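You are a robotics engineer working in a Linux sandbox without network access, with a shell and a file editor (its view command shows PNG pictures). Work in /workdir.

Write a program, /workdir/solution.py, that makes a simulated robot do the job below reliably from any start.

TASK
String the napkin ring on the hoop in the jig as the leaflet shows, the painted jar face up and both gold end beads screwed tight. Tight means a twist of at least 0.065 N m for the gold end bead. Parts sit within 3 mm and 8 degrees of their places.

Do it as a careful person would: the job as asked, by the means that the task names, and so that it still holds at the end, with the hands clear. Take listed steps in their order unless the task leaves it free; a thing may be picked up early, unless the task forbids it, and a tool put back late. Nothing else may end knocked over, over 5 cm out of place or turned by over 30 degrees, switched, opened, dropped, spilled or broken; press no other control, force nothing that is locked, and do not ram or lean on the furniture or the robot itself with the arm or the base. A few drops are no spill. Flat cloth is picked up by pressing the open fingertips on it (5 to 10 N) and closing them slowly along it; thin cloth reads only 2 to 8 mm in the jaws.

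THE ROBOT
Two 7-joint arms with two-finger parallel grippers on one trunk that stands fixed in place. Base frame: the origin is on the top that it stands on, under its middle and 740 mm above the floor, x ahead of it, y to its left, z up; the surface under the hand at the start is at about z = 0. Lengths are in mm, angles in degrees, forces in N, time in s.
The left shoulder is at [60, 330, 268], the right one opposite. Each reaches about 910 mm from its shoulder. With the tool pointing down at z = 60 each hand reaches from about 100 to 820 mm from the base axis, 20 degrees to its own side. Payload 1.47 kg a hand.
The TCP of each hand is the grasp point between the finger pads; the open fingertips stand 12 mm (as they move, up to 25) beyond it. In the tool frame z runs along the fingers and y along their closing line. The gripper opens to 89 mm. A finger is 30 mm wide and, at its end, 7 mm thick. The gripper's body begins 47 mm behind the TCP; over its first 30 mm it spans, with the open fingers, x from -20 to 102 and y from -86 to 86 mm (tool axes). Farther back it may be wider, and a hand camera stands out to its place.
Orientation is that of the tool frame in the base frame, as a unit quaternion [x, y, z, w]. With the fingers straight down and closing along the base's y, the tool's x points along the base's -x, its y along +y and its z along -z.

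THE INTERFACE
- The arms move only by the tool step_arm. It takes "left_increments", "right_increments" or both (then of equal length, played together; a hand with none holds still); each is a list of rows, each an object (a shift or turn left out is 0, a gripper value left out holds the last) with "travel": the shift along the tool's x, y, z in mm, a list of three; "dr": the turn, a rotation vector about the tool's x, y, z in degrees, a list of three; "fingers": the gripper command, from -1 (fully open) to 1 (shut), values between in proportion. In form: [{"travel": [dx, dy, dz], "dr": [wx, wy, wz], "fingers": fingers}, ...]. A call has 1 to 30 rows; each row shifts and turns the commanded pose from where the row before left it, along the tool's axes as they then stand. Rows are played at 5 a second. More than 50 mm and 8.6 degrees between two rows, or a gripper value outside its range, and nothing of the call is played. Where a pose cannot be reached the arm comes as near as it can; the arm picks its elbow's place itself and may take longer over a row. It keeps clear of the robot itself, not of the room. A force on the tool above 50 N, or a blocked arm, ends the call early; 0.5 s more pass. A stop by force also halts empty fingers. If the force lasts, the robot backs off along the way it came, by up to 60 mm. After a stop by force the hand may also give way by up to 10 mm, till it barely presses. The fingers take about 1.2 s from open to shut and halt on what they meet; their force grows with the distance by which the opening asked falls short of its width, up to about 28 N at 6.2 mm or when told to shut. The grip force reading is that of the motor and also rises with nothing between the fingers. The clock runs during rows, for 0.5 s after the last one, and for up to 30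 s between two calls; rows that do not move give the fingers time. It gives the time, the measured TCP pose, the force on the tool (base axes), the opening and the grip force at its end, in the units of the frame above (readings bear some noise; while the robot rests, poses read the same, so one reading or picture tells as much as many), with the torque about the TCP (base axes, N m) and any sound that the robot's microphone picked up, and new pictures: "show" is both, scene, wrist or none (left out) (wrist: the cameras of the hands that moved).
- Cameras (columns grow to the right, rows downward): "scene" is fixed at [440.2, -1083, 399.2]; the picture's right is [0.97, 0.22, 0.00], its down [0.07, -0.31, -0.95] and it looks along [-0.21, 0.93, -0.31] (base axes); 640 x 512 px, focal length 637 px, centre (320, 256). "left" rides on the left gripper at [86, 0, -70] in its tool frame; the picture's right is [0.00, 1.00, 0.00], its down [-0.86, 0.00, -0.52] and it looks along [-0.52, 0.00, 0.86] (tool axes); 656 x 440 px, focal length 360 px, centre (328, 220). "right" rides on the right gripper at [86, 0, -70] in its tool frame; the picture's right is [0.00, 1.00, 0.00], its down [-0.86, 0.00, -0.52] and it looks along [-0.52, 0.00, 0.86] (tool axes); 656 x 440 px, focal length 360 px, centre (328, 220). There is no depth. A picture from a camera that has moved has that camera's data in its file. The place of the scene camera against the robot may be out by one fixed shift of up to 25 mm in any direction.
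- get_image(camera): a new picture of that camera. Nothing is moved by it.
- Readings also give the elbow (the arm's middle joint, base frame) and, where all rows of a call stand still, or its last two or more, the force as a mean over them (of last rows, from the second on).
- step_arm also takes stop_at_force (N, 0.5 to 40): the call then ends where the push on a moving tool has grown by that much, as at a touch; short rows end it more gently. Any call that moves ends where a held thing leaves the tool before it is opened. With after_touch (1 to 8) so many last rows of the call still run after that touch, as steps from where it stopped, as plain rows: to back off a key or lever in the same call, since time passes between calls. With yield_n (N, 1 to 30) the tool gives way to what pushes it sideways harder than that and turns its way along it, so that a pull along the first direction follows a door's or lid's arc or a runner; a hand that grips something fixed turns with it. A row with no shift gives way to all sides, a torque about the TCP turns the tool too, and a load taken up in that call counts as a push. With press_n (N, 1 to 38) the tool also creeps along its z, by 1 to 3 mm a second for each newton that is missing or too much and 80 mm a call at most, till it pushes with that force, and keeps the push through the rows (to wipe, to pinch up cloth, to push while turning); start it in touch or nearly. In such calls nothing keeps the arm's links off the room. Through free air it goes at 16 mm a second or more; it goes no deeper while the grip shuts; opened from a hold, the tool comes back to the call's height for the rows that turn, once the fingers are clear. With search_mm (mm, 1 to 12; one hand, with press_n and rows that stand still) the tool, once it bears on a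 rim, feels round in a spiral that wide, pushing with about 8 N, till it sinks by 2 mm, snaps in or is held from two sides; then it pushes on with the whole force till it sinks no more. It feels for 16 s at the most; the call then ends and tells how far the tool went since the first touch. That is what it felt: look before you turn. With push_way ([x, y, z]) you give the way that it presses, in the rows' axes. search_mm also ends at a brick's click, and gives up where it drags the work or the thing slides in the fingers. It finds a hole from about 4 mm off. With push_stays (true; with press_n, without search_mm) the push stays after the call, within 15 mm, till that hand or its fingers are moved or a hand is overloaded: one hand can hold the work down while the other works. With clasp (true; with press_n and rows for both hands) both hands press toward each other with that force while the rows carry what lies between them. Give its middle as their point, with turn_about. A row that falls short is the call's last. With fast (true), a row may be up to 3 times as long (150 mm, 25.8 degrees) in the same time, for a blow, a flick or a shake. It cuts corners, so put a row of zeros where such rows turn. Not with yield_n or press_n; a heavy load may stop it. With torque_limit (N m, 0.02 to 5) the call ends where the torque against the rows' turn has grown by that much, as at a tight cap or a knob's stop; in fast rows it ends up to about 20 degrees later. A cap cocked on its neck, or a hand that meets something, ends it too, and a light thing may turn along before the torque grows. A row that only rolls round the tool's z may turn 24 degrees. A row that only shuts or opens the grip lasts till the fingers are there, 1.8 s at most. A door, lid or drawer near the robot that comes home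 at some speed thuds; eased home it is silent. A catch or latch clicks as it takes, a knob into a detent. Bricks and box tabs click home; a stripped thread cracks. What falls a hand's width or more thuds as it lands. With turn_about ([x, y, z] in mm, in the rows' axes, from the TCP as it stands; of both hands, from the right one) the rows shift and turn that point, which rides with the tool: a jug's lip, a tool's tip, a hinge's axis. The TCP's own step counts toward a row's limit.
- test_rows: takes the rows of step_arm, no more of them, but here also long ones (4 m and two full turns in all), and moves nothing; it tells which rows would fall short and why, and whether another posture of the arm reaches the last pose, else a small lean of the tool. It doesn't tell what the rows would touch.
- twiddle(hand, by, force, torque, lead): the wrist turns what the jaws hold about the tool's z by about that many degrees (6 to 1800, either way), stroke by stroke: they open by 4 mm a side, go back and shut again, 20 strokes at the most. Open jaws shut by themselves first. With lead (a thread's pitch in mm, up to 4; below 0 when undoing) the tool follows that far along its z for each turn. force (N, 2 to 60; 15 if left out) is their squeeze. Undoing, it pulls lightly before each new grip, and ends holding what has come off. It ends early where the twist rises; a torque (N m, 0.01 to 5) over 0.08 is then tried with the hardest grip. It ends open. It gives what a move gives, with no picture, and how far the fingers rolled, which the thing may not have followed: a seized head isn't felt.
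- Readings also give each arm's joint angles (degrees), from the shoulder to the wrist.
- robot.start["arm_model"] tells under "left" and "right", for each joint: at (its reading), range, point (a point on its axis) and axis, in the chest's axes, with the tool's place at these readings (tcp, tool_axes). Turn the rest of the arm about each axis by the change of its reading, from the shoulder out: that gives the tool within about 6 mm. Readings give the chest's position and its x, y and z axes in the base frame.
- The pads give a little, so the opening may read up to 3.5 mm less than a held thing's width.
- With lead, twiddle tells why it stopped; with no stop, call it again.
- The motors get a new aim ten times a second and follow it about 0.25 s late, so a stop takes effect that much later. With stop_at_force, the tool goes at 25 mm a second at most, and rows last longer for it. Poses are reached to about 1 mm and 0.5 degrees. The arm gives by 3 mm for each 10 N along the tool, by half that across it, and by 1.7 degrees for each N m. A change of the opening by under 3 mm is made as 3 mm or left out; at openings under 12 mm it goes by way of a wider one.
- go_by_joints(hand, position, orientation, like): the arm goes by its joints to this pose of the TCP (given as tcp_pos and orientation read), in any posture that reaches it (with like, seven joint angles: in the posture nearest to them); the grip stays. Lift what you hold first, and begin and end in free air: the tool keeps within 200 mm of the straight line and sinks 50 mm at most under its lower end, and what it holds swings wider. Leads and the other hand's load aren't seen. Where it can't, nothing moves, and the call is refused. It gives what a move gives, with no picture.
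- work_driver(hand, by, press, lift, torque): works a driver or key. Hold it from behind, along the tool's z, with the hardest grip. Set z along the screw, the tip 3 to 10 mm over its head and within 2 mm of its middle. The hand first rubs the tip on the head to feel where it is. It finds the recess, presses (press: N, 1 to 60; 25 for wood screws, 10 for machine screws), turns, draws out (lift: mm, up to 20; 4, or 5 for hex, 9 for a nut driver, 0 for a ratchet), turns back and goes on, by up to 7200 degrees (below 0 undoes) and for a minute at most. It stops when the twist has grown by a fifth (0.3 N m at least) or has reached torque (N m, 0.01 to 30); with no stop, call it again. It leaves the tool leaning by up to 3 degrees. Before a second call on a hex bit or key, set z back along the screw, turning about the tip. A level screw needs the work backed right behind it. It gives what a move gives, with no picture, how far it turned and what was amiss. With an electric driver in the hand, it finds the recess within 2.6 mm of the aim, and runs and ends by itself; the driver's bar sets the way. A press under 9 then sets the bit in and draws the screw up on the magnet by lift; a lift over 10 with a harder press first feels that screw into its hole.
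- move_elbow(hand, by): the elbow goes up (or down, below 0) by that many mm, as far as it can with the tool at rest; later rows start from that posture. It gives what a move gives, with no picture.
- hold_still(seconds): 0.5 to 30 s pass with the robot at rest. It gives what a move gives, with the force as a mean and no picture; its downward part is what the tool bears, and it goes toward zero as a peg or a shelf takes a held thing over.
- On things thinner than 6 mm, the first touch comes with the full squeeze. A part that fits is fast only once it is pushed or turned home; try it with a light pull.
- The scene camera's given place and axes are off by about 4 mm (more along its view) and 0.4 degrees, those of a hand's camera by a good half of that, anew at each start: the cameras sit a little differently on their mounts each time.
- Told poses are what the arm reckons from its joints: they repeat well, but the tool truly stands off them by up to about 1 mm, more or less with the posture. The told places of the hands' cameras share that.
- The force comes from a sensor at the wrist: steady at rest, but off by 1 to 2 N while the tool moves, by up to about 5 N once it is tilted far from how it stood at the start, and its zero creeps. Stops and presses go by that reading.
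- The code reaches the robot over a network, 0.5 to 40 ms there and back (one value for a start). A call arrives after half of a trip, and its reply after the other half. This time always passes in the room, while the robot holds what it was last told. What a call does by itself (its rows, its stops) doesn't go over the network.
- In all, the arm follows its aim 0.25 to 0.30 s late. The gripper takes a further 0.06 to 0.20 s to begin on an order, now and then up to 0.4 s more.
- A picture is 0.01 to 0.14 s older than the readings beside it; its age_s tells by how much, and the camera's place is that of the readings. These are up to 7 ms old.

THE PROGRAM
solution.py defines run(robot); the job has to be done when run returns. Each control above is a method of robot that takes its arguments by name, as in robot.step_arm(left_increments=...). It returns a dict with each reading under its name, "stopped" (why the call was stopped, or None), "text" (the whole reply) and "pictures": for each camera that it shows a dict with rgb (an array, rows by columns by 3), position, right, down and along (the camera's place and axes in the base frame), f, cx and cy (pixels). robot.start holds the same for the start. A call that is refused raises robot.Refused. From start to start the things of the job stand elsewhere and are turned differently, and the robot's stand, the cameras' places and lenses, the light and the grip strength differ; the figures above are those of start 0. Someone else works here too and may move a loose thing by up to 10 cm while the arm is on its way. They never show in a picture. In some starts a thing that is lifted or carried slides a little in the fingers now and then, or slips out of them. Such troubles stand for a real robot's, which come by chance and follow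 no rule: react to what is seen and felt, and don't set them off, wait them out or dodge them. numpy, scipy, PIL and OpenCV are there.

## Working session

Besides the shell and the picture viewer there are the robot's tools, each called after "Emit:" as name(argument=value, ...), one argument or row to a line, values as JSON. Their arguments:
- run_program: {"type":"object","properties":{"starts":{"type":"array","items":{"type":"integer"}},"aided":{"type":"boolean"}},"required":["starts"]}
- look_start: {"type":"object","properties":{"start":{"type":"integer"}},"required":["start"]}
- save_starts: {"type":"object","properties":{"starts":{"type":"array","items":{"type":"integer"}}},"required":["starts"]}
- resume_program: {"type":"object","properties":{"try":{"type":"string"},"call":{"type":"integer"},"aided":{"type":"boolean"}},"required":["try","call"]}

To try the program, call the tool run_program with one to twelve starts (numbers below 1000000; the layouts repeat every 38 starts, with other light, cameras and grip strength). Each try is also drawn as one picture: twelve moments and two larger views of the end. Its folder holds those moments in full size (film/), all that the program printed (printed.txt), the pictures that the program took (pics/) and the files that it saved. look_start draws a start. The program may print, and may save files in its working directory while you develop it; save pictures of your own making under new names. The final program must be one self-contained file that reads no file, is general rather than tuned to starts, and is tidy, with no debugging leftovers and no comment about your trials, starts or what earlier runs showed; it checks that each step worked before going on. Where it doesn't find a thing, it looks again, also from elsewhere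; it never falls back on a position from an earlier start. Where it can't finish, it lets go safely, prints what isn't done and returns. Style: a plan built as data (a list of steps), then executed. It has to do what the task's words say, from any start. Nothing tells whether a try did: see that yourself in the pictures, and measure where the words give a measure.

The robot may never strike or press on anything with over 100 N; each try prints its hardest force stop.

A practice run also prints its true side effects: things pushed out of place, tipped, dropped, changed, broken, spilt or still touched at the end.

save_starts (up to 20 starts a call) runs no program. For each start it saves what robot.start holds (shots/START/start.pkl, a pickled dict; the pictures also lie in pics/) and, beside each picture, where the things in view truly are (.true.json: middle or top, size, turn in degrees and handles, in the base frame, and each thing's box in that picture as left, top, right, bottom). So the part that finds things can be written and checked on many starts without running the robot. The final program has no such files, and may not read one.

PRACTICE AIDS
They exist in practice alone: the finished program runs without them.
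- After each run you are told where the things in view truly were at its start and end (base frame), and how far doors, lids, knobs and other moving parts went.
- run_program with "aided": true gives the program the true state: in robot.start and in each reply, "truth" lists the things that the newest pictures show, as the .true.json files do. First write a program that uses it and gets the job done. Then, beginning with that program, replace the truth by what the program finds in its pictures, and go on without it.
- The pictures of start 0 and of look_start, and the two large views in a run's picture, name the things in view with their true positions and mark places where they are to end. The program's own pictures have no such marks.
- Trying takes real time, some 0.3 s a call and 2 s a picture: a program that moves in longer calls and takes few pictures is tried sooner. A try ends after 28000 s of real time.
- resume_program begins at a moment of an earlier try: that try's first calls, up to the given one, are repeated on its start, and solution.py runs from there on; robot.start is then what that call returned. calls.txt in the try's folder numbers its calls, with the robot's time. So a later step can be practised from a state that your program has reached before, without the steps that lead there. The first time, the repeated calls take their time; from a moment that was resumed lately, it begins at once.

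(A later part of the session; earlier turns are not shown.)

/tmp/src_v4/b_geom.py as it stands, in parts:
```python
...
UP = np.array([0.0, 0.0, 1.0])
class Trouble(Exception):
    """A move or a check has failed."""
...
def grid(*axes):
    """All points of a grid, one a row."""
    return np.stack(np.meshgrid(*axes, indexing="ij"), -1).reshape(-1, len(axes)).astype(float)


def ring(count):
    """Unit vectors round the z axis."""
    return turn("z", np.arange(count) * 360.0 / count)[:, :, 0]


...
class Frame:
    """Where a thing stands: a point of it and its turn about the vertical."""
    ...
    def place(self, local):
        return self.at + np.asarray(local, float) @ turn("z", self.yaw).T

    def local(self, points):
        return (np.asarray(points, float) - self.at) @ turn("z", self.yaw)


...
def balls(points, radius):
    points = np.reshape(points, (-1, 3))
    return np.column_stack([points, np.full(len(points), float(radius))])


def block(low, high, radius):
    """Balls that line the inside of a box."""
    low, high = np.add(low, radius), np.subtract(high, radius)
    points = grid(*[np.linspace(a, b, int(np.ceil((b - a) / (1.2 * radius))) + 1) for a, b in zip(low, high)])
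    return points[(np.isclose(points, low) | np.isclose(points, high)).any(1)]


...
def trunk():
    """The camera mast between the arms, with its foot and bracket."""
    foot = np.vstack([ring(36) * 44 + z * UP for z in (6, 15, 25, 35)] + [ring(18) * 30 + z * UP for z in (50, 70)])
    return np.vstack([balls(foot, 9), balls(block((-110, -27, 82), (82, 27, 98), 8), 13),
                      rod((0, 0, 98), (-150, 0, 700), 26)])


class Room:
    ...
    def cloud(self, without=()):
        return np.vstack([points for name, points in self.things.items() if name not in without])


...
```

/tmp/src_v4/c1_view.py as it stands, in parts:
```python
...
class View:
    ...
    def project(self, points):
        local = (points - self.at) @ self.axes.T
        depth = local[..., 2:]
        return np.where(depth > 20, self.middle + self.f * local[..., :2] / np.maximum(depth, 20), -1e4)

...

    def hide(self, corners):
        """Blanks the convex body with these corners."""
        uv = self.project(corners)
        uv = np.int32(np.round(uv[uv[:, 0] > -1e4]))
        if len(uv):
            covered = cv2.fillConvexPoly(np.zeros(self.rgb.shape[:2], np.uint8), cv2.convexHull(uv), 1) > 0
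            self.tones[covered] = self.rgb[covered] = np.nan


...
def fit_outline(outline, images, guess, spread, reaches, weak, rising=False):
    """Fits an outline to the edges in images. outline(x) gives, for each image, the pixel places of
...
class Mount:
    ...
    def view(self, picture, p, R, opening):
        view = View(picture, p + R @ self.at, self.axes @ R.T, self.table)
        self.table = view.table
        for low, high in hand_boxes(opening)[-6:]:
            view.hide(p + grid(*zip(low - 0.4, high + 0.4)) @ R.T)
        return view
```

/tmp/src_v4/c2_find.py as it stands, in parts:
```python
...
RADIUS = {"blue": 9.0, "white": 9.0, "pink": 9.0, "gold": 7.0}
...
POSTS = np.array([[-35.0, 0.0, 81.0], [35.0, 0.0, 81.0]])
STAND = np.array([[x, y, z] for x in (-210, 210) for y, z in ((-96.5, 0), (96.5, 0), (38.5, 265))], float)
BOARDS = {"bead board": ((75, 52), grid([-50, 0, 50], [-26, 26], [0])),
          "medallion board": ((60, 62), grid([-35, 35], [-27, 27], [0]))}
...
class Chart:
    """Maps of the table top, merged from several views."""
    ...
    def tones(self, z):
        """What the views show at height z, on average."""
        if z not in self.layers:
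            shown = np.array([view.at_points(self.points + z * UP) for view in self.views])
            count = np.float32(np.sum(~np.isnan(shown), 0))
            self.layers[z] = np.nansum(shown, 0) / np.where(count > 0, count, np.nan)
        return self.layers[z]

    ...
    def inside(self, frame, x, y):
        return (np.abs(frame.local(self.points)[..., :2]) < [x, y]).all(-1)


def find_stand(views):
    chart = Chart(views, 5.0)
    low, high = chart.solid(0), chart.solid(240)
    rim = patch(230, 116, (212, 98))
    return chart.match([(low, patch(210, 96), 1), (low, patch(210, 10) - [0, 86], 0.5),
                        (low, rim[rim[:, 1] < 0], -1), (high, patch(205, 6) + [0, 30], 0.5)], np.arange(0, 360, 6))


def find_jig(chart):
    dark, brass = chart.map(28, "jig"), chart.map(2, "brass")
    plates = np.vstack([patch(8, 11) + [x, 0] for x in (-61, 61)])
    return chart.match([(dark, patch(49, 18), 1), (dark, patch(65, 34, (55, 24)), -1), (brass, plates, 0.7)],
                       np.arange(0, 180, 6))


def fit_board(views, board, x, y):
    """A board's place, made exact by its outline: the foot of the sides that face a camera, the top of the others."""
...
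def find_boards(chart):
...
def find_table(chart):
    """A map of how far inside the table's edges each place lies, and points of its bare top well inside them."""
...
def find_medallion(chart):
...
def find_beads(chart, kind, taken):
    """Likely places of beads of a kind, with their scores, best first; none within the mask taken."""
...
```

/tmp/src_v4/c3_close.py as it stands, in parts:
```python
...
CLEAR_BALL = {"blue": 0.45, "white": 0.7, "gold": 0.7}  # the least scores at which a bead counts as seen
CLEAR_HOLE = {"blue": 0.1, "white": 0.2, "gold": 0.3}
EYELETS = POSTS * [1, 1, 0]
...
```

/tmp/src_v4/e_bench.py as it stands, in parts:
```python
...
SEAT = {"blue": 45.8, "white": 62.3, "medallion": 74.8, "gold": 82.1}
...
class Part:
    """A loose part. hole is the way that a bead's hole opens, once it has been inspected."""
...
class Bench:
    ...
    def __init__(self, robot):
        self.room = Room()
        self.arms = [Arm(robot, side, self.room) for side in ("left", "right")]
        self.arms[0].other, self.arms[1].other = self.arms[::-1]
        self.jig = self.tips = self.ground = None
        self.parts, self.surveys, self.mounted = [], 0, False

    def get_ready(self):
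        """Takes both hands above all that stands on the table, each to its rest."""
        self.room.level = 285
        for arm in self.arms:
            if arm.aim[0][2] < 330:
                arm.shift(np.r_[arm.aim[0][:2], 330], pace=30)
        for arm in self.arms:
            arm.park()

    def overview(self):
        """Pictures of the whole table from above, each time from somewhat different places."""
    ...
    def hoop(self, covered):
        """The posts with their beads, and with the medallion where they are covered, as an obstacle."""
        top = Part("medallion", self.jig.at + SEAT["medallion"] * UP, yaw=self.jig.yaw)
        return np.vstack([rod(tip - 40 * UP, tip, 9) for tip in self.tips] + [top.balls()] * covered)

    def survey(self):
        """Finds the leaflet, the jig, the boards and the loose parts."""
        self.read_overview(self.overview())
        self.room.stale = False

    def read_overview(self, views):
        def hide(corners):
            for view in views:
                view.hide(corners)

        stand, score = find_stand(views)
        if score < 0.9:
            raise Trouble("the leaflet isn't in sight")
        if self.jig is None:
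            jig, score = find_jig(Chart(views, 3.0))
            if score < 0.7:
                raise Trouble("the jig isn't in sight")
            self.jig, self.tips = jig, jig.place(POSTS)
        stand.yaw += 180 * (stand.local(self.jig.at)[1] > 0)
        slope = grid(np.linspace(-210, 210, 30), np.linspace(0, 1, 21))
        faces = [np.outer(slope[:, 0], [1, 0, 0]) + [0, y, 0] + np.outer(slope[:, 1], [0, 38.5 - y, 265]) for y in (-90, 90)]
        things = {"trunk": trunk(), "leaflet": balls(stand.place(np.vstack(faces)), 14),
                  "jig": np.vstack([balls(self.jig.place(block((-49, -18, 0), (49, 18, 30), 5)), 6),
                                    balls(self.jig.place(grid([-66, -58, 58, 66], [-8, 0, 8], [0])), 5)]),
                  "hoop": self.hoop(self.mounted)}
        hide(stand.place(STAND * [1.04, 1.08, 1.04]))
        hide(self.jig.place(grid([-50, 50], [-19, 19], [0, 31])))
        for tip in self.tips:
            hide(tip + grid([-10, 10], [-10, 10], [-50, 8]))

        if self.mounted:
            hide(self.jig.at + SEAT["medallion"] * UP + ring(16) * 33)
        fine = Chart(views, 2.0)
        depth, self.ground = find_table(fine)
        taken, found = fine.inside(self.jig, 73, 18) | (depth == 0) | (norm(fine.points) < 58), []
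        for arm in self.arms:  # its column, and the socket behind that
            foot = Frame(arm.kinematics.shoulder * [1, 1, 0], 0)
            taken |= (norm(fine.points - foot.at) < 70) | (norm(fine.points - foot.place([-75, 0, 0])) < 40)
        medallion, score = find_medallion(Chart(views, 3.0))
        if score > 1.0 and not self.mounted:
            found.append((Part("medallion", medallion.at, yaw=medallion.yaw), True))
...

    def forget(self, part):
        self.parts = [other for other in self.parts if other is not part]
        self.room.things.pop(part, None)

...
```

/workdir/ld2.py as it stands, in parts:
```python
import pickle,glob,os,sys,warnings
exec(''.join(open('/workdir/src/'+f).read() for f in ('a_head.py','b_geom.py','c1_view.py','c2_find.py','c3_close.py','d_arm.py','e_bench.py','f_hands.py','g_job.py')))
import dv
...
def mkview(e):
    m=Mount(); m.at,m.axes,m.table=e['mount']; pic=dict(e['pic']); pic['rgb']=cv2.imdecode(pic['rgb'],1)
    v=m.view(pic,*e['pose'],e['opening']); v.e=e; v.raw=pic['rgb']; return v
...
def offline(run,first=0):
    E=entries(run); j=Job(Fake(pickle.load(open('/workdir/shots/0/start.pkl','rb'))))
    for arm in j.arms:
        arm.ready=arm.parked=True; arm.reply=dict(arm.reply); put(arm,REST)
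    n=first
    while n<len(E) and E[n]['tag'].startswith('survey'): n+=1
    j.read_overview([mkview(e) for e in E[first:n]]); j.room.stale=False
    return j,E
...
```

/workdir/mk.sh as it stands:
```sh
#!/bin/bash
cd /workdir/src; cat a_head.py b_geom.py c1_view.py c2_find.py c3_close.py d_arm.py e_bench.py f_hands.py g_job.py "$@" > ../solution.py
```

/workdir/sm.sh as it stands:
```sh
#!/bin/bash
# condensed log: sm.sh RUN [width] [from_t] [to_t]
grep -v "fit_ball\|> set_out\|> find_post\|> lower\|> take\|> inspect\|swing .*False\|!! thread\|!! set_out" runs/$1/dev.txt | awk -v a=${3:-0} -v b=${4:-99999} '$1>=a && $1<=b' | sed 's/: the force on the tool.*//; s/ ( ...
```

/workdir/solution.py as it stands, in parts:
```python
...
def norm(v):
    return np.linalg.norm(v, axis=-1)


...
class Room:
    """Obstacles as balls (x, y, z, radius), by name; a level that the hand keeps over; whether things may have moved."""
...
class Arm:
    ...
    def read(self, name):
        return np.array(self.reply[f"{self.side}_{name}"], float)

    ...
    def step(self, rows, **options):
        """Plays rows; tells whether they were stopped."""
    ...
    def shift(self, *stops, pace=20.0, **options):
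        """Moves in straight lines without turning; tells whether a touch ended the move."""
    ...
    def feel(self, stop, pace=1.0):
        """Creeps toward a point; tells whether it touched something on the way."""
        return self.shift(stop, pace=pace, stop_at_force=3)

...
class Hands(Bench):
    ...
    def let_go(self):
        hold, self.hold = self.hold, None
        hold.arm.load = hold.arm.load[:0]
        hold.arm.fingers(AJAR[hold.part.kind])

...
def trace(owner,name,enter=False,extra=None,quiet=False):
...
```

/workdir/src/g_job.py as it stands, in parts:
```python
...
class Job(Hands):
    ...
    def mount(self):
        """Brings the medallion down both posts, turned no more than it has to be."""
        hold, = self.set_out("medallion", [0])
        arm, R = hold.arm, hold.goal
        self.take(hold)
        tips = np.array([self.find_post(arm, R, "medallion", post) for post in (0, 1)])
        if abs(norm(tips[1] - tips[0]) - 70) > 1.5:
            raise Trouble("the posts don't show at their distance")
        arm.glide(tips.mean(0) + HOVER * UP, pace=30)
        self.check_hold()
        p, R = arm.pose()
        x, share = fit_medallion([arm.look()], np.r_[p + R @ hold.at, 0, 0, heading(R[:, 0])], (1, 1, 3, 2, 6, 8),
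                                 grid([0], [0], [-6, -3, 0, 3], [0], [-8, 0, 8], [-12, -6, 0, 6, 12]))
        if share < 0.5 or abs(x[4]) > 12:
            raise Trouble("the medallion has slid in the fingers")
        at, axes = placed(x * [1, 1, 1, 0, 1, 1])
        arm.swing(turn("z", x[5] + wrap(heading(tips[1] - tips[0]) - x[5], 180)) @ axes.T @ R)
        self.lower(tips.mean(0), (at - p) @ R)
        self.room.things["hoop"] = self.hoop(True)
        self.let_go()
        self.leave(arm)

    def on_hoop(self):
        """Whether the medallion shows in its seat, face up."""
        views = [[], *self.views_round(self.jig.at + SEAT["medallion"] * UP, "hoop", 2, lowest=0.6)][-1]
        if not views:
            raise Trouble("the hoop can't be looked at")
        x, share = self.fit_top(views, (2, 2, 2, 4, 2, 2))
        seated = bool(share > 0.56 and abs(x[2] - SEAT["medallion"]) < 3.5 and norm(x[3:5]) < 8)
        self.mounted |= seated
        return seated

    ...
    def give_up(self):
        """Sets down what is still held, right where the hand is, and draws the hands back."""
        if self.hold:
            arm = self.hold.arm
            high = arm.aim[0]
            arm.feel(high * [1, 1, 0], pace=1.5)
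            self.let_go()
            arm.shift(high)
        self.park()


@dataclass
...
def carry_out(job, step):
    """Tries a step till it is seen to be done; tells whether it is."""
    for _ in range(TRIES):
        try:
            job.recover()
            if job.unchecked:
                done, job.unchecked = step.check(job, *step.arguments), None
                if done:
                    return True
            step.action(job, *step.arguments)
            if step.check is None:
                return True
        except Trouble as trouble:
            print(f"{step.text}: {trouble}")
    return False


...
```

```bash
cd /workdir; grep -h "(2 2 2 4 2 2)" runs/038*/dev.txt runs/035*/dev.txt | sed 's/  */ /g; s/\[ /[/g; s/ \]/]/g; s/(2 2 2 4 2 2) .. //; s/= fit_medallion//; s/ 0. 0. / /' | cut -c1-170; grep -c "##" runs/038*/dev.txt; grep -h "END" runs/038*/dev.txt; for s in 038_start6 038_start19; do ./sm.sh $s 330 0 330 | grep -v "find_hole\|spot_ball\|= feel" ; done
```

```text
 656 #411  (v82 v83) [434.38 79.45 74.8 -0.08] -> ([435.77 79.58 75.38 1.27 2.21 -0.08] 0.85) TRUE jar medal [436, 80, 73] y-180 t0
 979 #570  (v100 v101) [434.74 79.09 74.8 -0.05] -> ([435.13 79.2 76.1 4.65 1.25 -0.21] 0.87) TRUE jar medal [436, 80, 73] y180 t0
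 835 #505  (v84 v85) [250.65 222.5 74.8 45.32] -> ([251.22 223.03 75.14 3.48 0.25 45.38] 0.76) TRUE jar medal [251, 223, 73] y-135 t0
 1268 #736  (v114 v115) [250.89 222.78 74.8 44.84] -> ([251.14 222.74 75.03 1.99 -2.39 45.65] 0.73) TRUE jar medal [252, 223, 73] y-135 t0
 574 #366  (v71 v72) [465.35 -80.33 74.8 0.04] -> ([466.5 -80.9 75.63 -2.72 1.83 0.09] 0.90) TRUE jar medal [466, -81, 73] y0 t2
 902 #531  (v89 v90) [465.89 -80.39 74.8 0.23] -> ([466.01 -80.52 74.33 4.15 -0.53 0.53] 0.81) TRUE jar medal [466, -80, 73] y0 t0
 666 #418  (v96 v97) [272.15 -173.23 74.8 134.99] -> ([272.85 -173.87 75.45 3.96 0.5 135.26] 0.85) TRUE jar medal [273, -174, 73] y-45 t0
 1026 #594  (v114 v115) [272.28 -173.36 74.8 134.5] -> ([272.49 -173.78 76.61 -7.87 4.11 135.43] 0.77) TRUE jar medal [273, -173, 73] y-44 t0
 1028 #598  (v116 v117) [272.28 -173.36 74.8 134.5] -> ([272.57 -173.74 76.5 -7.56 4.23 135.45] 0.74) TRUE jar medal [273, -173, 73] y-44 t0
 1030 #602  (v118 v119) [272.28 -173.36 74.8 134.5] -> ([272.57 -173.74 76.53 -7.56 4.33 135.44] 0.72) TRUE jar medal [273, -173, 73] y-44 t0
 1032 #606  (v120 v121) [272.28 -173.36 74.8 134.5] -> ([272.82 -173.33 74.81 -2.6 2.45 136.19] 0.74) TRUE jar medal [273, -173, 73] y-44 t0
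 510 #327  (v68 v69) [272.88 -173.65 74.8 135.11] -> ([273.16 -173.74 75.55 3.98 0.59 135.32] 0.85) TRUE jar medal [273, -174, 73] y-45 t0
 841 #488  (v86 v87) [272.97 -173.76 74.8 134.92] -> ([273.47 -173.48 75.77 1.43 0.79 135.24] 0.74) TRUE jar medal [273, -174, 73] y-45 t0
 706 #437  (v83 v84) [535.92 80.25 74.8 -0.] -> ([536.59 80.51 75.74 3.76 -1.16 0.14] 0.84) TRUE jar medal [536, 80, 73] y180 t0
 1065 #613  (v101 v102) [535.98 80.01 74.8 -0.24] -> ([535.36 79.79 76.75 4.74 0.48 -0.57] 0.73) TRUE jar medal [535, 79, 73] y180 t0
 647 #409  (v74 v75) [272.45 -244.12 74.8 134.77] -> ([272.3 -243.72 76.4 -0.75 2.14 134.64] 0.80) TRUE jar medal [272, -243, 73] y-45 t0
 1012 #589  (v92 v93) [272.02 -243.66 74.8 134.97] -> ([272.09 -243.3 77.3 1.31 1.5 135.13] 0.74) TRUE jar medal [272, -243, 73] y-45 t0
 594 #385  (v77 v78) [220.72 35.7 74.8 90.37] -> ([220.05 34.83 75.66 0.21 -1.22 91.73] 0.79) TRUE jar medal [220, 35, 73] y-89 t0
 917 #547  (v95 v96) [221.02 35.55 74.8 89.99] -> ([220.8 35.08 76.84 -4.52 2.55 89.44] 0.71) TRUE jar medal [221, 35, 73] y-90 t0
 895 #558  (v110 v111) [534.73 80.7 74.8 -0.16] -> ([535.5 80.47 74.6 4.29 -0.34 0.11] 0.84) TRUE jar medal [536, 80, 73] y-180 t0
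 1226 #717  (v128 v129) [535.15 80.51 74.8 -0.19] -> ([536.36 80.44 75.51 3.58 0.87 -0.88] 0.84) TRUE jar medal [536, 80, 73] y179 t0
 522 #337  (v71 v72) [464.5 -79.08 74.8 0.2] -> ([465.26 -79.73 75.88 -0.82 -1.2 -0.51] 0.79) TRUE jar medal [466, -80, 73] y0 t1
 852 #499  (v89 v90) [465.06 -79.33 74.8 -0.08] -> ([465.26 -80.11 75.2 6.26 -0.89 0.23] 0.80) TRUE jar medal [466, -81, 73] y0 t0
 598 #391  (v74 v75) [535.42 78.72 74.8 0.07] -> ([533.87 79.97 75.57 4.1 1.82 -0.49] 0.46) TRUE brass hoo [535, 80, 46] y180 t0
 645 #428  (v84 v85) [535.67 78.67 74.8 -0.18] -> ([536.77 78.75 76.83 2.31 3.44 -0.97] 0.75) TRUE jar medal [536, 80, 73] y0 t0
 1019 #612  (v102 v103) [535.71 78.34 74.8 -0.42] -> ([535.92 78.12 76.98 2.56 1.26 -0.35] 0.80) TRUE jar medal [536, 79, 73] y0 t0
 636 #401  (v74 v75) [535.22 79.82 74.8 0.37] -> ([535.89 79.73 74.76 -1.5 -1.21 -0.97] 0.35) TRUE brass hoo [535, 80, 46] y-180 t0
 690 #440  (v84 v85) [535.15 79.95 74.8 0.08] -> ([536.25 79.96 75.77 4.77 -1.24 0.45] 0.83) TRUE jar medal [536, 80, 73] y0 t0
 1017 #598  (v102 v103) [535.63 79.5 74.8 0.06] -> ([536.33 79.72 76.45 3.74 0.8 0.17] 0.82) TRUE jar medal [536, 79, 73] y0 t0
 555 #359  (v71 v72) [271.68 -243.6 74.8 135.11] -> ([271.36 -244.29 75.54 3.65 0.72 135.29] 0.77) TRUE jar medal [272, -244, 73] y-45 t0
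 882 #520  (v89 v90) [271.55 -243.7 74.8 135.05] -> ([271.16 -243.76 75.62 -4.27 0.21 134.61] 0.75) TRUE jar medal [272, -243, 73] y-45 t0
 507 #331  (v70 v71) [272.12 -244.28 74.8 134.92] -> ([271.61 -244.09 76.21 -1.63 1.72 134.61] 0.80) TRUE jar medal [272, -244, 73] y-45 t1
 843 #498  (v88 v89) [271.95 -243.84 74.8 134.93] -> ([272.06 -243.85 76.22 0.13 -0.42 134.91] 0.63) TRUE jar medal [272, -243, 73] y-45 t0
 620 #397  (v74 v75) [272.9 -243.38 74.8 134.93] -> ([270.76 -242.59 75.83 2.7 1.21 134.95] 0.77) TRUE jar medal [271, -243, 73] y-45 t0
 949 #563  (v92 v93) [272.47 -242.68 74.8 134.9] -> ([271.81 -243.02 75.96 -4.52 1.4 135.75] 0.75) TRUE jar medal [273, -243, 73] y-45 t0
 635 #407  (v79 v80) [272.5 -244. 74.8 135.21] -> ([273.02 -244.56 75.37 4.3 -0.08 135.48] 0.82) TRUE jar medal [273, -245, 73] y-45 t0
 958 #568  (v97 v98) [272.66 -243.78 74.8 134.92] -> ([272.44 -243.5 76.08 -5.3 3.17 135.06] 0.71) TRUE jar medal [273, -243, 73] y-45 t0
runs/038_start1/dev.txt:0
runs/038_start16/dev.txt:2
runs/038_start17/dev.txt:0
runs/038_start19/dev.txt:6
runs/038_start26/dev.txt:0
runs/038_start31/dev.txt:0
runs/038_start35/dev.txt:0
runs/038_start42/dev.txt:0
runs/038_start6/dev.txt:2
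runs/038_start9/dev.txt:0
  988 #575  END cpu 106 real 2304 pics 102
 1280 #744  END cpu 160 real 2754 pics 116
  909 #536  END cpu 91 real 2200 pics 91
 1046 #614  END cpu 137 real 2482 pics 122
  850 #494  END cpu 88 real 2132 pics 88
 1076 #620  END cpu 115 real 2519 pics 103
 1025 #596  END cpu 117 real 2438 pics 94
  929 #555  END cpu 102 real 2186 pics 97
 1236 #723  END cpu 156 real 2678 pics 130
  860 #504  END cpu 85 real 2078 pics 91
 0 #0 > get_ready 
 19 #13 > survey 
 63 #56 < survey -> None medallion[354. 111. 13.] yaw 8.0 | blue[650. 208. 22.] | blue[710. 122. 7.] | blue[18. -264. 22.] | blue[-30. -288. 22.] | blue[554. 48. 7.] | white[446. 126. 7.] | white[700. 198. 22.] | white[402. 200. 22.] | white[582. 244. 22.] | white[416. 82. 22.] | pink[640. 156. 22.] | pink[600. 218. 22.] | gold[
 122 #85 ## REFUSED right [15. 16. 73. 157. 38. -26. 124.] -> [1. 22. 79. 165. 48. -40. 141.] [225. 27. 74.] w 88.7 it found no way there; nothing moved
 122 #85 ## NOWAY there is no clear way for the arm right [15. 16. 73. 157. 38. -26. 124.] -> [1. 22. 79. 165. 48. -40. 141.] [225. 27. 74.] y60/l-37
 147 #98 < inspect -> True gold[259.6 84.1 5.4] TRUE gold end [260, 84, 6] y149 t0
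 201 #131 < inspect -> True gold[571.1 40.3 6.4] tilt 106 az 94 TRUE gold end [571, 40, 6] y27 t0
 218 #140 < take -> None p[572.4 21.3 84.9] F[-0.4 -0.7 -0.1] Mz-0.010 w12.7 at[-12.1 -0. 21.54]
 218 #140 > put_down 
 250 #155 < inspect -> False gold[264. -66. 5.4] yaw 30.0 TRUE gold end [288, -3, 6] y51 t130
 250 #155 > survey 
 297 #197 < survey -> None medallion[357. 111. 13.] yaw 10.0 | blue[650. 208. 22.] | blue[710. 120. 7.] | blue[568. 48. 15.] | blue[500. 110. 15.] | blue[492. 50. 15.] | white[446. 126. 7.] | white[700. 198. 22.] | white[358. 200. 22.] | white[400. 202. 22.] | white[612. 398. 22.] | pink[600. 218. 22.] | pink[640. 158. 22.] | go
 0 #0 > get_ready 
 16 #11 > survey 
 62 #54 < survey -> None medallion[396. -327. 24.] yaw 120.0 | blue[136. -24. 22.] | blue[190. 94. 22.] | blue[264. -124. 22.] | blue[318. -180. 7.] | white[390. -154. 7.] | white[108. 16. 22.] | white[348. -414. 22.] | white[294. -310. 22.] | white[850. -60. 15.] | pink[164. -66. 15.] | pink[176. 8. 15.] | gold[324. -236. 15.] 
 106 #72 < inspect -> False gold[324. -236. 15.] TRUE gold end [274, -294, 6] y33 t0
 114 #76 ## REFUSED right [2. -20. -20. 164. 40. 23. 22.] -> [25. -32. -47. 174. 80. 1. 57.] [344. -411. 70.] w 88.9 it found no way there; nothing moved
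 114 #76 ## NOWAY there is no clear way for the arm right [2. -20. -20. 164. 40. 23. 22.] -> [25. -32. -47. 174. 80. 1. 57.] [344. -411. 70.] y20/l-37
 157 #103 < inspect -> True gold[364.9 -406.8 13.4] TRUE gold end [365, -407, 14] y-62 t0
 157 #103 > survey 
 201 #142 < survey -> None medallion[396. -327. 24.] yaw 120.0 | blue[136. -24. 22.] | blue[190. 94. 22.] | blue[264. -122. 22.] | blue[318. -178. 15.] | blue[-10. 274. 7.] | white[390. -154. 7.] | white[108. 18. 22.] | white[346. -412. 22.] | white[392. -254. 22.] | white[688. 30. 22.] | pink[178. 6. 15.] | pink[164. -66. 15.] 
 277 #183 < inspect -> True gold[274.4 -294.3 5.4] TRUE gold end [274, -294, 6] y33 t0
 317 #211 < inspect -> True gold[364.8 -406.7 13.4] TRUE gold end [365, -407, 14] y-62 t0
 317 #211 < set_out -> (Hold(gold[274.4 -294.3 5.4] left y135/l0 at[0. 0. 21.7] then 0.0 direct) Hold(gold[364.8 -406.7 13.4] right y-90/l0 at[0. 0. 21.7] then 0.0 direct)) 
 317 #211 > thread blue 0
 326 #215 ## REFUSED right [68. -18. -8. 166. 46. 23. -83.] -> [91. -22. -11. 176. 78. 5. -96.] [142. -57. 61.] w 88.9 it found no way there; nothing moved
 326 #215 ## NOWAY there is no clear way for the arm right [68. -18. -8. 166. 46. 23. -83.] -> [91. -22. -11. 176. 78. 5. -96.] [142. -57. 61.] y-80/l26
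```

```bash
cd /workdir; python - <<'E'
import glob,re
for d in sorted(glob.glob('runs/029*/dev.txt')+glob.glob('runs/035*/dev.txt')+glob.glob('runs/038*/dev.txt')):
    cur=[]
    for l in open(d):
        if '> inspect ' in l: cur=[]
        m=re.search(r'find_hole.*\] ([\d.-]+)\) tilt (\d+)',l)
        if m: cur.append(f"{m[1]}/{m[2]}")
        m=re.search(r'< inspect .*True (\w+)\[(.*?)\].*TRUE (\w+).* t(\d+)',l)
        if m:
            t=int(m[4]); c,e=cur[-1].split('/') if cur else (0,0); c=float(c); e=int(e)
            if m[1]=='gold' and (t>5 or c>0.75) or m[1]!='gold' and (abs(min(t,180-t)-e)>12 or c<0.8 and cur): print(d[5:-8],l.split()[0],m[1],m[2].split()[2],'true',t,' '.join(cur))
E
grep -n "find_hole" runs/038_start6/dev.txt | sed -n '1,14p' | cut -c1-120; awk '$1>147 && $1<202' runs/038_start6/dev.txt | grep -o "(v[0-9 v]*)" | tail -1
```

```text
029_start41 262 gold 5.4 true 0 0.30/142 0.28/97 0.69/76 0.69/76 0.69/76 0.69/76 0.88/68
029_start42 182 gold 5.4 true 0 0.63/115 0.74/97 0.74/97 0.74/97 0.81/94 0.81/94 0.87/94
029_start49 155 gold 6.4 true 129 1.89/127 2.40/132
029_start49 231 gold 6.4 true 57 0.30/52 0.30/52 0.30/52 2.01/52
029_start56 208 gold 6.4 true 0 0.39/150 0.90/87 0.86/90 0.88/90 0.88/90 1.07/82
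029_start56 305 gold 6.4 true 90 1.81/93 1.81/93
029_start63 190 gold 5.4 true 0 0.63/96 0.84/104 0.84/104 0.88/104 0.87/104 0.96/104 0.96/104
029_start71 222 gold 5.4 true 0 0.61/120 0.57/92 0.59/90 0.59/90 0.70/87 0.79/87 0.79/87
038_start1 135 gold 5.4 true 0 0.63/104 0.64/104 0.83/101 0.83/101 0.75/99 0.75/99 0.82/97
038_start42 190 gold 5.4 true 0 0.38/122 0.58/97 0.58/97 0.58/97 0.82/97 0.82/97 0.84/97
038_start6 201 gold 6.4 true 0 0.75/110 1.00/106 1.00/106 1.00/106 1.10/106
038_start6 381 gold 6.4 true 129 1.59/131 1.59/131
038_start6 461 gold 6.4 true 57 0.32/139 0.31/55 0.31/55 0.31/55 1.43/52
11:   91 #64    = find_hole  -> ([-0.66 -0.17  0.73] 0.37) tilt 137
13:   96 #68    = find_hole  -> ([-0.66 -0.17  0.73] 0.37) tilt 137
15:  102 #72    = find_hole  -> ([-0.66 -0.17  0.73] 0.36) tilt 137
17:  108 #77    = find_hole  -> ([-0.66 -0.17  0.73] 0.36) tilt 137
19:  113 #81    = find_hole  -> ([-0.81  0.19 -0.55] 0.30) tilt 57
23:  136 #91    = find_hole  -> ([-0.81  0.19 -0.55] 0.30) tilt 57
25:  147 #98    = find_hole  -> ([ 0.4   0.74 -0.54] 0.34) tilt 57
34:  162 #107    = find_hole  -> ([-0.34  0.87  0.34] 0.75) tilt 110
36:  179 #118    = find_hole  -> ([-0.07  0.96  0.28] 1.00) tilt 106
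38:  188 #123    = find_hole  -> ([-0.07  0.96  0.28] 1.00) tilt 106
40:  196 #128    = find_hole  -> ([-0.07  0.96  0.28] 1.00) tilt 106
42:  201 #131    = find_hole  -> ([-0.07  0.96  0.28] 1.10) tilt 106
66:  321 #203    = find_hole  -> ([-0.59 -0.12  0.8 ] 0.33) tilt 143
68:  326 #207    = find_hole  -> ([-0.59 -0.12  0.8 ] 0.33) tilt 143
(v20 v21 v22 v23 v24 v25)
```

```bash
cd /workdir; cp -r src /tmp/src_v5; python - <<'E'
def sub(f,a,b):
    s=open('src/'+f).read(); assert s.count(a)==1,(f,a,s.count(a)); open('src/'+f,'w').write(s.replace(a,b))
sub('c3_close.py','"white": 0.2, "gold": 0.3}','"white": 0.2, "gold": 0.38}')
sub('g_job.py',"abs(x[2] - SEAT[\"medallion\"]) < 3.5 and norm(x[3:5]) < 8)","abs(x[2] - SEAT[\"medallion\"]) < 4 and abs(x[3]) < 15 and abs(x[4]) < 7)")
sub('g_job.py','''            high = arm.aim[0]
            arm.feel(high * [1, 1, 0], pace=1.5)
            self.let_go()
            arm.shift(high)
''','''            high = arm.aim[0]
            with suppress(Trouble):
                arm.feel(high * [1, 1, 0], pace=1.5)
            self.let_go()
            with suppress(Trouble):
                arm.shift(high)
''')
sub('g_job.py','''        except Trouble as trouble:
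            print(f"{step.text}: {trouble}")''','''        except (Trouble, job.robot.Refused, ValueError, IndexError) as trouble:  # the last two: a fit with no data
            print(f"{step.text}: {trouble}")''')
sub('e_bench.py',"        self.room = Room()\n","        self.robot, self.room = robot, Room()\n")
E
./mk.sh; awk 'length>120{print FILENAME":"FNR": "length": "$0}' src/[a-g]*.py; python -m pyflakes solution.py 2>&1 | head; python - <<'E'
import ast,re,collections
s=open('/workdir/solution.py').read(); t=ast.parse(s)
names=[n.name for n in ast.walk(t) if isinstance(n,(ast.FunctionDef,ast.ClassDef))]+[x.id for n in t.body if isinstance(n,ast.Assign) for x in n.targets if isinstance(x,ast.Name)]+[a.asname or a.name for n in t.body if isinstance(n,(ast.Import,ast.ImportFrom)) for a in n.names]
print([n for n in names if len(re.findall(r'\b'+n+r'\b',s))<2]); print(len(s.split('\n')))
E
```

```text
src/b_geom.py:185: 121:         return (swing / 30) ** 2 + (q[..., 2] / 90) ** 2 + (q[..., 4] / 90) ** 2 + 4 * flipped + 3 * (tight ** 2).sum(-1)
src/b_geom.py:214: 121:     """Obstacles as balls (x, y, z, radius), by name; a level that the hand keeps over; whether things may have moved."""
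src/c2_find.py:118: 122:     place, _ = fit_outline(outline, [view.rgb for view in views], np.r_[board.at[:2], board.yaw], (4, 4, 4), (5, 3, 2), 4)
src/c3_close.py:98: 121:                 edge = np.tanh(norm((outer - inner)[..., :3]) / 40) - 0.7 * np.tanh(norm((beyond - outer)[..., :3]) / 40)
src/d_arm.py:104: 125:         """The least distance of the links from obstacles and from the table, and of the wrist and hand from the shoulder."""
src/e_bench.py:77: 121:         robot = [np.vstack([ring(12) * 70 + arm.kinematics.shoulder * [1, 1, z] for z in (0, 1.2)]) for arm in self.arms]
src/e_bench.py:108: 125:         faces = [np.outer(slope[:, 0], [1, 0, 0]) + [0, y, 0] + np.outer(slope[:, 1], [0, 38.5 - y, 265]) for y in (-90, 90)]
src/e_bench.py:138: 130:                 things[name + " pegs"] = np.vstack([balls(board.place(pegs + 10 * UP), 5), balls(board.place(pegs + 19 * UP), 4)])
src/f_hands.py:95: 123:                 costs = np.where(tilts < 22, 10 + tilts / 6, 20 + tilts / 8) + (abs(lean) + abs(leans)) / 70 + (at[0] != 0)
python3.13: No module named pyflakes
['run']
1755
```

```bash
cd /workdir; cat > t_same.py <<'E'
exec(open("ld2.py").read())
import hashlib
for run in ('038_start6','038_start19'):
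    j,E=offline(run)
    print(run,[(p.kind,p.at.round().tolist()) for p in j.parts][:3],len(j.parts),hashlib.md5(np.round(j.room.cloud(),3).tobytes()).hexdigest(),len(j.ground))
E
timeout 200 python t_same.py; python - <<'E'
def sub(f,a,b):
    s=open('src/'+f).read(); assert s.count(a)==1,(f,a,s.count(a)); open('src/'+f,'w').write(s.replace(a,b))
sub('b_geom.py',"        return (swing / 30) ** 2 + (q[..., 2] / 90) ** 2 + (q[..., 4] / 90) ** 2 + 4 * flipped + 3 * (tight ** 2).sum(-1)",
"        twisted = (q[..., 2] / 90) ** 2 + (q[..., 4] / 90) ** 2\n        return (swing / 30) ** 2 + twisted + 4 * flipped + 3 * (tight ** 2).sum(-1)")
sub('b_geom.py','"""Obstacles as balls (x, y, z, radius), by name; a level that the hand keeps over; whether things may have moved."""',
'"""Obstacles by name, as balls (x, y, z, radius). The hand keeps over level; stale: things may have moved."""')
sub('c2_find.py',"    place, _ = fit_outline(outline, [view.rgb for view in views], np.r_[board.at[:2], board.yaw], (4, 4, 4), (5, 3, 2), 4)",
"    guess = np.r_[board.at[:2], board.yaw]\n    place, _ = fit_outline(outline, [view.rgb for view in views], guess, (4, 4, 4), (5, 3, 2), 4)")
sub('c3_close.py',"""                edge = np.tanh(norm((outer - inner)[..., :3]) / 40) - 0.7 * np.tanh(norm((beyond - outer)[..., :3]) / 40)
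                brass = np.tanh(3 * (outer - inner)[..., 3])
""","""                across, outside = outer - inner, beyond - outer
                edge = np.tanh(norm(across[..., :3]) / 40) - 0.7 * np.tanh(norm(outside[..., :3]) / 40)
                brass = np.tanh(3 * across[..., 3])
""")
sub('d_arm.py','"""The least distance of the links from obstacles and from the table, and of the wrist and hand from the shoulder."""',
'"""The least distance of the links from obstacles and the table, and of wrist and hand from the shoulder."""')
sub('f_hands.py',"""                costs = np.where(tilts < 22, 10 + tilts / 6, 20 + tilts / 8) + (abs(lean) + abs(leans)) / 70 + (at[0] != 0)
""","""                costs = np.where(tilts < 22, 10 + tilts / 6, 20 + tilts / 8)
                costs += (abs(lean) + abs(leans)) / 70 + (at[0] != 0)
""")
sub('e_bench.py',"""        robot = [np.vstack([ring(12) * 70 + arm.kinematics.shoulder * [1, 1, z] for z in (0, 1.2)]) for arm in self.arms]
        robot += [np.vstack([ring(12) * 55, ring(12) * 55 + 40 * UP]), grid([-110, 85], [-30, 30], [75, 105])]
        for view, body in itertools.product(views, robot):
            view.hide(body)
        return views
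""","""        for arm in self.arms:
            hide(views, np.vstack([ring(12) * 70 + arm.kinematics.shoulder * [1, 1, z] for z in (0, 1.2)]))
        hide(views, np.vstack([ring(12) * 55, ring(12) * 55 + 40 * UP]))  # the mast's foot
        hide(views, grid([-110, 85], [-30, 30], [75, 105]))  # its bracket
        return views
""")
s=open('src/e_bench.py').read()
i=s.index("    def survey(self):"); j=s.index("    def forget(self")
s=s[:i]+'''    def survey(self):
        """Finds the leaflet, the jig, the boards and the loose parts."""
        views = self.overview()
        things = self.find_fixtures(views)
        found = self.find_parts(views, things)
        self.parts = [part for part, _ in found]
        self.room.things = {**things, **{part: part.balls() for part, likely in found if likely}}
        self.room.level, self.room.stale = 20, False

    def find_fixtures(self, views):
        """The leaflet, the jig and the hoop as obstacles; they are then blanked in the views."""
        stand, score = find_stand(views)
        if score < 0.9:
            raise Trouble("the leaflet isn't in sight")
        if self.jig is None:
            jig, score = find_jig(Chart(views, 3.0))
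            if score < 0.7:
                raise Trouble("the jig isn't in sight")
            self.jig, self.tips = jig, jig.place(POSTS)
        stand.yaw += 180 * (stand.local(self.jig.at)[1] > 0)
        hide(views, stand.place(STAND * [1.04, 1.08, 1.04]))
        hide(views, self.jig.place(grid([-50, 50], [-19, 19], [0, 31])))
        for tip in self.tips:
            hide(views, tip + grid([-10, 10], [-10, 10], [-50, 8]))
        if self.mounted:
            hide(views, self.jig.at + SEAT["medallion"] * UP + ring(16) * 33)
        along, up = grid(np.linspace(-210, 210, 30), np.linspace(0, 1, 21)).T
        faces = [np.column_stack([along, y + up * (38.5 - y), up * 265]) for y in (-90, 90)]
        return {"trunk": trunk(), "leaflet": balls(stand.place(np.vstack(faces)), 14),
                "jig": np.vstack([balls(self.jig.place(block((-49, -18, 0), (49, 18, 30), 5)), 6),
                                  balls(self.jig.place(grid([-66, -58, 58, 66], [-8, 0, 8], [0])), 5)]),
                "hoop": self.hoop(self.mounted)}

    def find_parts(self, views, things):
        """The loose parts, each with whether it is more than a faint trace. Their boards are added to things."""
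        fine = Chart(views, 2.0)
        depth, self.ground = find_table(fine)
        taken, found = fine.inside(self.jig, 73, 18) | (depth == 0) | (norm(fine.points) < 58), []
        for arm in self.arms:  # its column, and the socket behind that
            foot = Frame(arm.kinematics.shoulder * [1, 1, 0], 0)
            taken |= (norm(fine.points - foot.at) < 70) | (norm(fine.points - foot.place([-75, 0, 0])) < 40)
        medallion, score = find_medallion(Chart(views, 3.0))
        if score > 1.0 and not self.mounted:
            found.append((Part("medallion", medallion.at, yaw=medallion.yaw), True))
            hide(views, medallion.place(np.vstack([ring(16) * 30, grid([-43, 43], [-7, 7], [0])])))
            taken |= fine.inside(medallion, 44, 8) | fine.inside(medallion, 24, 24)
        for name, (board, score) in find_boards(Chart(views, 3.0)).items():
            (x, y), pegs = BOARDS[name]
            if found and name == "medallion board" and norm(medallion.at - board.at) < 45:
                board.yaw += 90 * np.round((medallion.yaw - board.yaw) / 90)
            if score > 0.45:
                board = fit_board(views, board, x, y)
                pegs = board.place(pegs)
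                things[name] = balls(board.place(block((-x, -y, 0), (x, y, 8), 4)), 4.3)
                things[name + " pegs"] = np.vstack([balls(pegs + 10 * UP, 5), balls(pegs + 19 * UP, 4)])
        for kind in RADIUS:
            found += [(Part(kind, at), score > (0.25 if rank < 2 else 0.5))
                      for rank, (at, score) in enumerate(find_beads(fine, kind, taken))]
        return found

'''+s[j:]
open('src/e_bench.py','w').write(s)
sub('c1_view.py','''    def hide(self, corners):
        """Blanks the convex body with these corners."""
        uv = self.project(corners)
        uv = np.int32(np.round(uv[uv[:, 0] > -1e4]))
        if len(uv):
            covered = cv2.fillConvexPoly(np.zeros(self.rgb.shape[:2], np.uint8), cv2.convexHull(uv), 1) > 0
            self.tones[covered] = self.rgb[covered] = np.nan
''','''
def hide(views, corners):
    """Blanks the convex body with these corners in the views."""
    for view in views:
        uv = view.project(corners)
        uv = np.int32(np.round(uv[uv[:, 0] > -1e4]))
        if len(uv):
            covered = cv2.fillConvexPoly(np.zeros(view.rgb.shape[:2], np.uint8), cv2.convexHull(uv), 1) > 0
            view.tones[covered] = view.rgb[covered] = np.nan
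''')
sub('c1_view.py',"            view.hide(p + grid(*zip(low - 0.4, high + 0.4)) @ R.T)","            hide([view], p + grid(*zip(low - 0.4, high + 0.4)) @ R.T)")
s=open('ld2.py').read()
s=s.replace("j.read_overview([mkview(e) for e in E[first:n]]); j.room.stale=False","j.overview=lambda:[mkview(e) for e in E[first:n]]; j.survey()")
open('ld2.py','w').write(s)
E
timeout 200 python t_same.py; grep -n "\.hide(\|read_overview" src/*.py dry.py | cut -c1-140; ./mk.sh; awk 'length>120' solution.py | wc -l; python - <<'E'
import re
s=open('/workdir/solution.py').read()
print('triple blank lines:',len(re.findall(r'\n\n\n\n',s))); print(re.findall(r'.*\n.*\n.*\n# -----.*',s)[:2])
E
grep -n "#" solution.py | grep -v "# ----" | cut -c1-170
```

```text
038_start6 [('medallion', [354.0, 111.0, 13.0]), ('blue', [650.0, 208.0, 22.0]), ('blue', [710.0, 122.0, 7.0])] 18 2e64103fadf44b8a34760564dc5bb26f 968
038_start19 [('medallion', [396.0, -327.0, 24.0]), ('blue', [136.0, -24.0, 22.0]), ('blue', [190.0, 94.0, 22.0])] 18 99eb1cfa550c8209c096a714ac1cae77 1040
038_start6 [('medallion', [354.0, 111.0, 13.0]), ('blue', [650.0, 208.0, 22.0]), ('blue', [710.0, 122.0, 7.0])] 18 2e64103fadf44b8a34760564dc5bb26f 968
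038_start19 [('medallion', [396.0, -327.0, 24.0]), ('blue', [136.0, -24.0, 22.0]), ('blue', [190.0, 94.0, 22.0])] 18 99eb1cfa550c8209c096a714ac1cae77 1040
0
triple blank lines: 1
['from scipy.spatial.transform import Rotation\n\n\n# ---------------------------------------------------------------- geometry', '        return (np.asarray(points, float) - self.at) @ turn("z", self.yaw)\n\n\n# ---------------------------------------------------------------- the arm\'s build']
97:# Balls (x, y, z, radius) that fill each link, in the frame that Kinematics.frames gives for it.
170:        # The elbow swings round the shoulder-wrist line till the forearm is square to the wrist's hinge.
427:# Mean and spread of each material's tones.
602:MARKS = {"blue": 8.8, "white": 7.4, "gold": 5.1}  # how far from a bead's middle its pattern or its hole shows
603:CLEAR_BALL = {"blue": 0.45, "white": 0.7, "gold": 0.7}  # the least scores at which a bead counts as seen
732:LEG = np.array([30, 30, 40, 30, 45, 45, 70])  # the most that each joint turns in one move
733:SWEEP = np.array([11, 11, 6, 9, 4, 5, 2])  # about how far a degree of each joint moves the arm
734:REST = np.array([-110, 8, 60, 62, 0, 110, 0.0])  # a posture that leaves the other arm most room
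735:TUCKED = np.array([0, -30, 0, 125, 0, 85, 0])  # a posture with the hand high and drawn in
736:CARE = [(20, 0.15), (8, 0.03)]  # margins for a route, and how fast they are to be gained from a tight end
1043:# Where the left camera stands for the survey (x, y), with the tool's yaw and lean; the right one mirrors it.
1048:# Heights of a part's middle (of the medallion's top) over what it stands on, and in its place on the hoop.
1117:        hide(views, np.vstack([ring(12) * 55, ring(12) * 55 + 40 * UP]))  # the mast's foot
1118:        hide(views, grid([-110, 85], [-30, 30], [75, 105]))  # its bracket
1164:        for arm in self.arms:  # its column, and the socket behind that
1280:WIDTH = {"blue": 17.0, "white": 17.0, "gold": 13.3, "medallion": 57.6}  # the opening with the part held
1281:AJAR = {"blue": 30.0, "white": 30.0, "gold": 25.0, "medallion": 74.0}  # the opening for passing round it
1282:TIP_GAP = 1.8  # how far the fingertips stay above what a part stands on
1283:HOVER = 58.0  # how far the TCP stays above the posts between them
1284:STROKE = 120.0  # the turn of one stroke of screwing
1365:            goals = {}  # the medallion would come to lie over it
1521:TIGHT = 0.1  # N m
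1522:SLIDE = {"blue": 6.0, "white": 6.0, "gold": 3.3}  # how far a bead may slide along the fingers and still be threaded
1531:        self.unchecked = None  # the arm and the tool axes of a try at the hoop whose outcome hasn't been seen yet
1555:            # The tip hardly shows in its eyelet, which has play round it: the eyelet counts half.
1750:        except (Trouble, job.robot.Refused, ValueError, IndexError) as trouble:  # the last two: a fit with no data
```

```bash
cd /workdir; python - <<'E'
import re,glob
for f in glob.glob('src/[a-g]*.py'):
    s=open(f).read(); t=re.sub(r'\n\n\n\n+','\n\n\n',s).rstrip('\n')+'\n'
    if t!=s: open(f,'w').write(t); print('fixed',f)
E
./mk.sh; python - <<'E'
import re
s=open('/workdir/solution.py').read(); compile(s,'s','exec'); print(len(re.findall(r'\n\n\n\n',s)), 'open(' in s, 'truth' in s, 'pickle' in s)
E
timeout 300 python dry.py 22 | tail -3; cp solution.py /tmp/final_a.py
```

```text
fixed src/a_head.py
fixed src/c1_view.py
0 False False False
Traceback (most recent call last):
  File "/workdir/dry.py", line 114, in <module>
    left=list(itertools.dropwhile(lambda step:carry_out(j,step),PLAN))
  File "/workdir/dry.py", line 114, in <lambda>
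    left=list(itertools.dropwhile(lambda step:carry_out(j,step),PLAN))
                                              ~~~~~~~~~^^^^^^^^
  File "<string>", line 1745, in carry_out
  File "<string>", line 1126, in survey
  File "<string>", line 1114, in overview
  File "<string>", line 327, in hide
AttributeError: 'V' object has no attribute 'project'
```

```bash
cd /workdir; sed -n '61,112p' dry.py | cut -c1-220
```

```text
find_hole=lambda s,k:(LASTB[0]['hole'],0.3 if k=='gold' and tilt(k,LASTB[0]['hole'])<30 else 2)
spot_post=lambda v,g,l:(g,1)
MED=[np.array(named('jar')[0]['centre'])+2*UP,named('jar')[0]['yaw']]
def fit_medallion(v,g,s,c): return (np.r_[MED[0],0,0,MED[1]] if s[2]==4 else np.array(g)),1
class Chart:
    def __init__(s,*a): s.points=np.zeros((1,1,3))
    def inside(s,*a): return np.zeros((1,1),bool)
find_stand=lambda v:(fr(named('leaflet')[0]),2)
find_jig=lambda c:(fr(named('hoop')[0]),2)
find_medallion=lambda c:(Frame(MED[0],MED[1]),2)
def find_boards(c):
    out={n:(fr(named(n)[0]),1) for n in BOARDS if named(n)}
    return out
fit_board=lambda v,b,x,y:b
find_table=lambda c:(np.ones((1,1)),grid(np.arange(100,760,18),np.arange(-480,381,18),[0]))
find_beads=lambda c,k,t:[(b['at'].copy(),1) for b in BE if b['kind']==k and b['at'][2]<40]
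_take=Hands.take
def take(s,h):
    KIND[0]=h.part.kind; S['takes']+=1
    if VERB: print('  take',h.part.kind,h.part.at,h.arm.side,ax(h.R),h.goal is not None,'eff %.1f'%s.hold_effort(h))
    S['worst']=max(S['worst'],round(s.hold_effort(h)))
    _take(s,h)
    if h.part.kind!='medallion': h.b=nearest(h.part.kind,h.part.at); h.local=h.b['hole']@h.R
Hands.take=take
_let=Hands.let_go
def let_go(s):
    h=s.hold; p,R=h.arm.pose(); _let(s)
    if h.part.kind=='medallion': MED[:]=[np.r_[(p+R@h.at)[:2],4.2],heading(R[:,0])]
    else:
        h.b['at']=p+R@h.at; h.b['hole']=R@h.local
        if h.b['at'][2]<40:
            h.b['at'][2]=MIDDLE[h.part.kind]
            if tilt(h.part.kind,h.b['hole'])<24: h.b['hole']=-UP
Hands.let_go=let_go
_pa=Job.views_of_post
def vop(s,arm,R,kind,post):
    KIND[0]=kind
    r=_pa(s,arm,R,kind,post); S['post '+arm.side]=max(S['post '+arm.side],round(abs(arm.joints()[4]))); return r
Job.views_of_post=vop
_route=Arm.route
def route(s,g):
    t=time.time()
    try: r=_route(s,g); S['via%d'%min(len(r)-2,3)]+=1; return r
    except Trouble as e:
        S['noway']+=1
        if VERB: p,R=s.kinematics.forward(g); print('  noway',e,s.side,s.pose()[0].round(),ax(s.pose()[1]),s.joints().round(),'->',p.round(),ax(R),g.round())
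        raise
    finally: S['route_s']+=time.time()-t
Arm.route=route
j=Job(Rob())
for a in j.arms: a.reply=dict(a.reply)
import io,contextlib; t0=time.time(); buf=io.StringIO()
```

```bash
cd /workdir; sed -i 's/^fit_board=lambda v,b,x,y:b$/fit_board=lambda v,b,x,y:b; hide=lambda *a:0/' dry.py; (timeout 300 python dry.py 0 > /tmp/d0.txt 2>&1 &); timeout 300 python dry.py 22 | tail -3; sleep 20; cat /tmp/d0.txt | tail -3; cmp solution.py /tmp/final_a.py
```

```text
22 ok 42s via0=38 route_s=30 legs=190 carry=17 high=164 pics=88 via1=21 via2=6 takes=7 worst=2 post right=8 post left=10   [8 beads]
```

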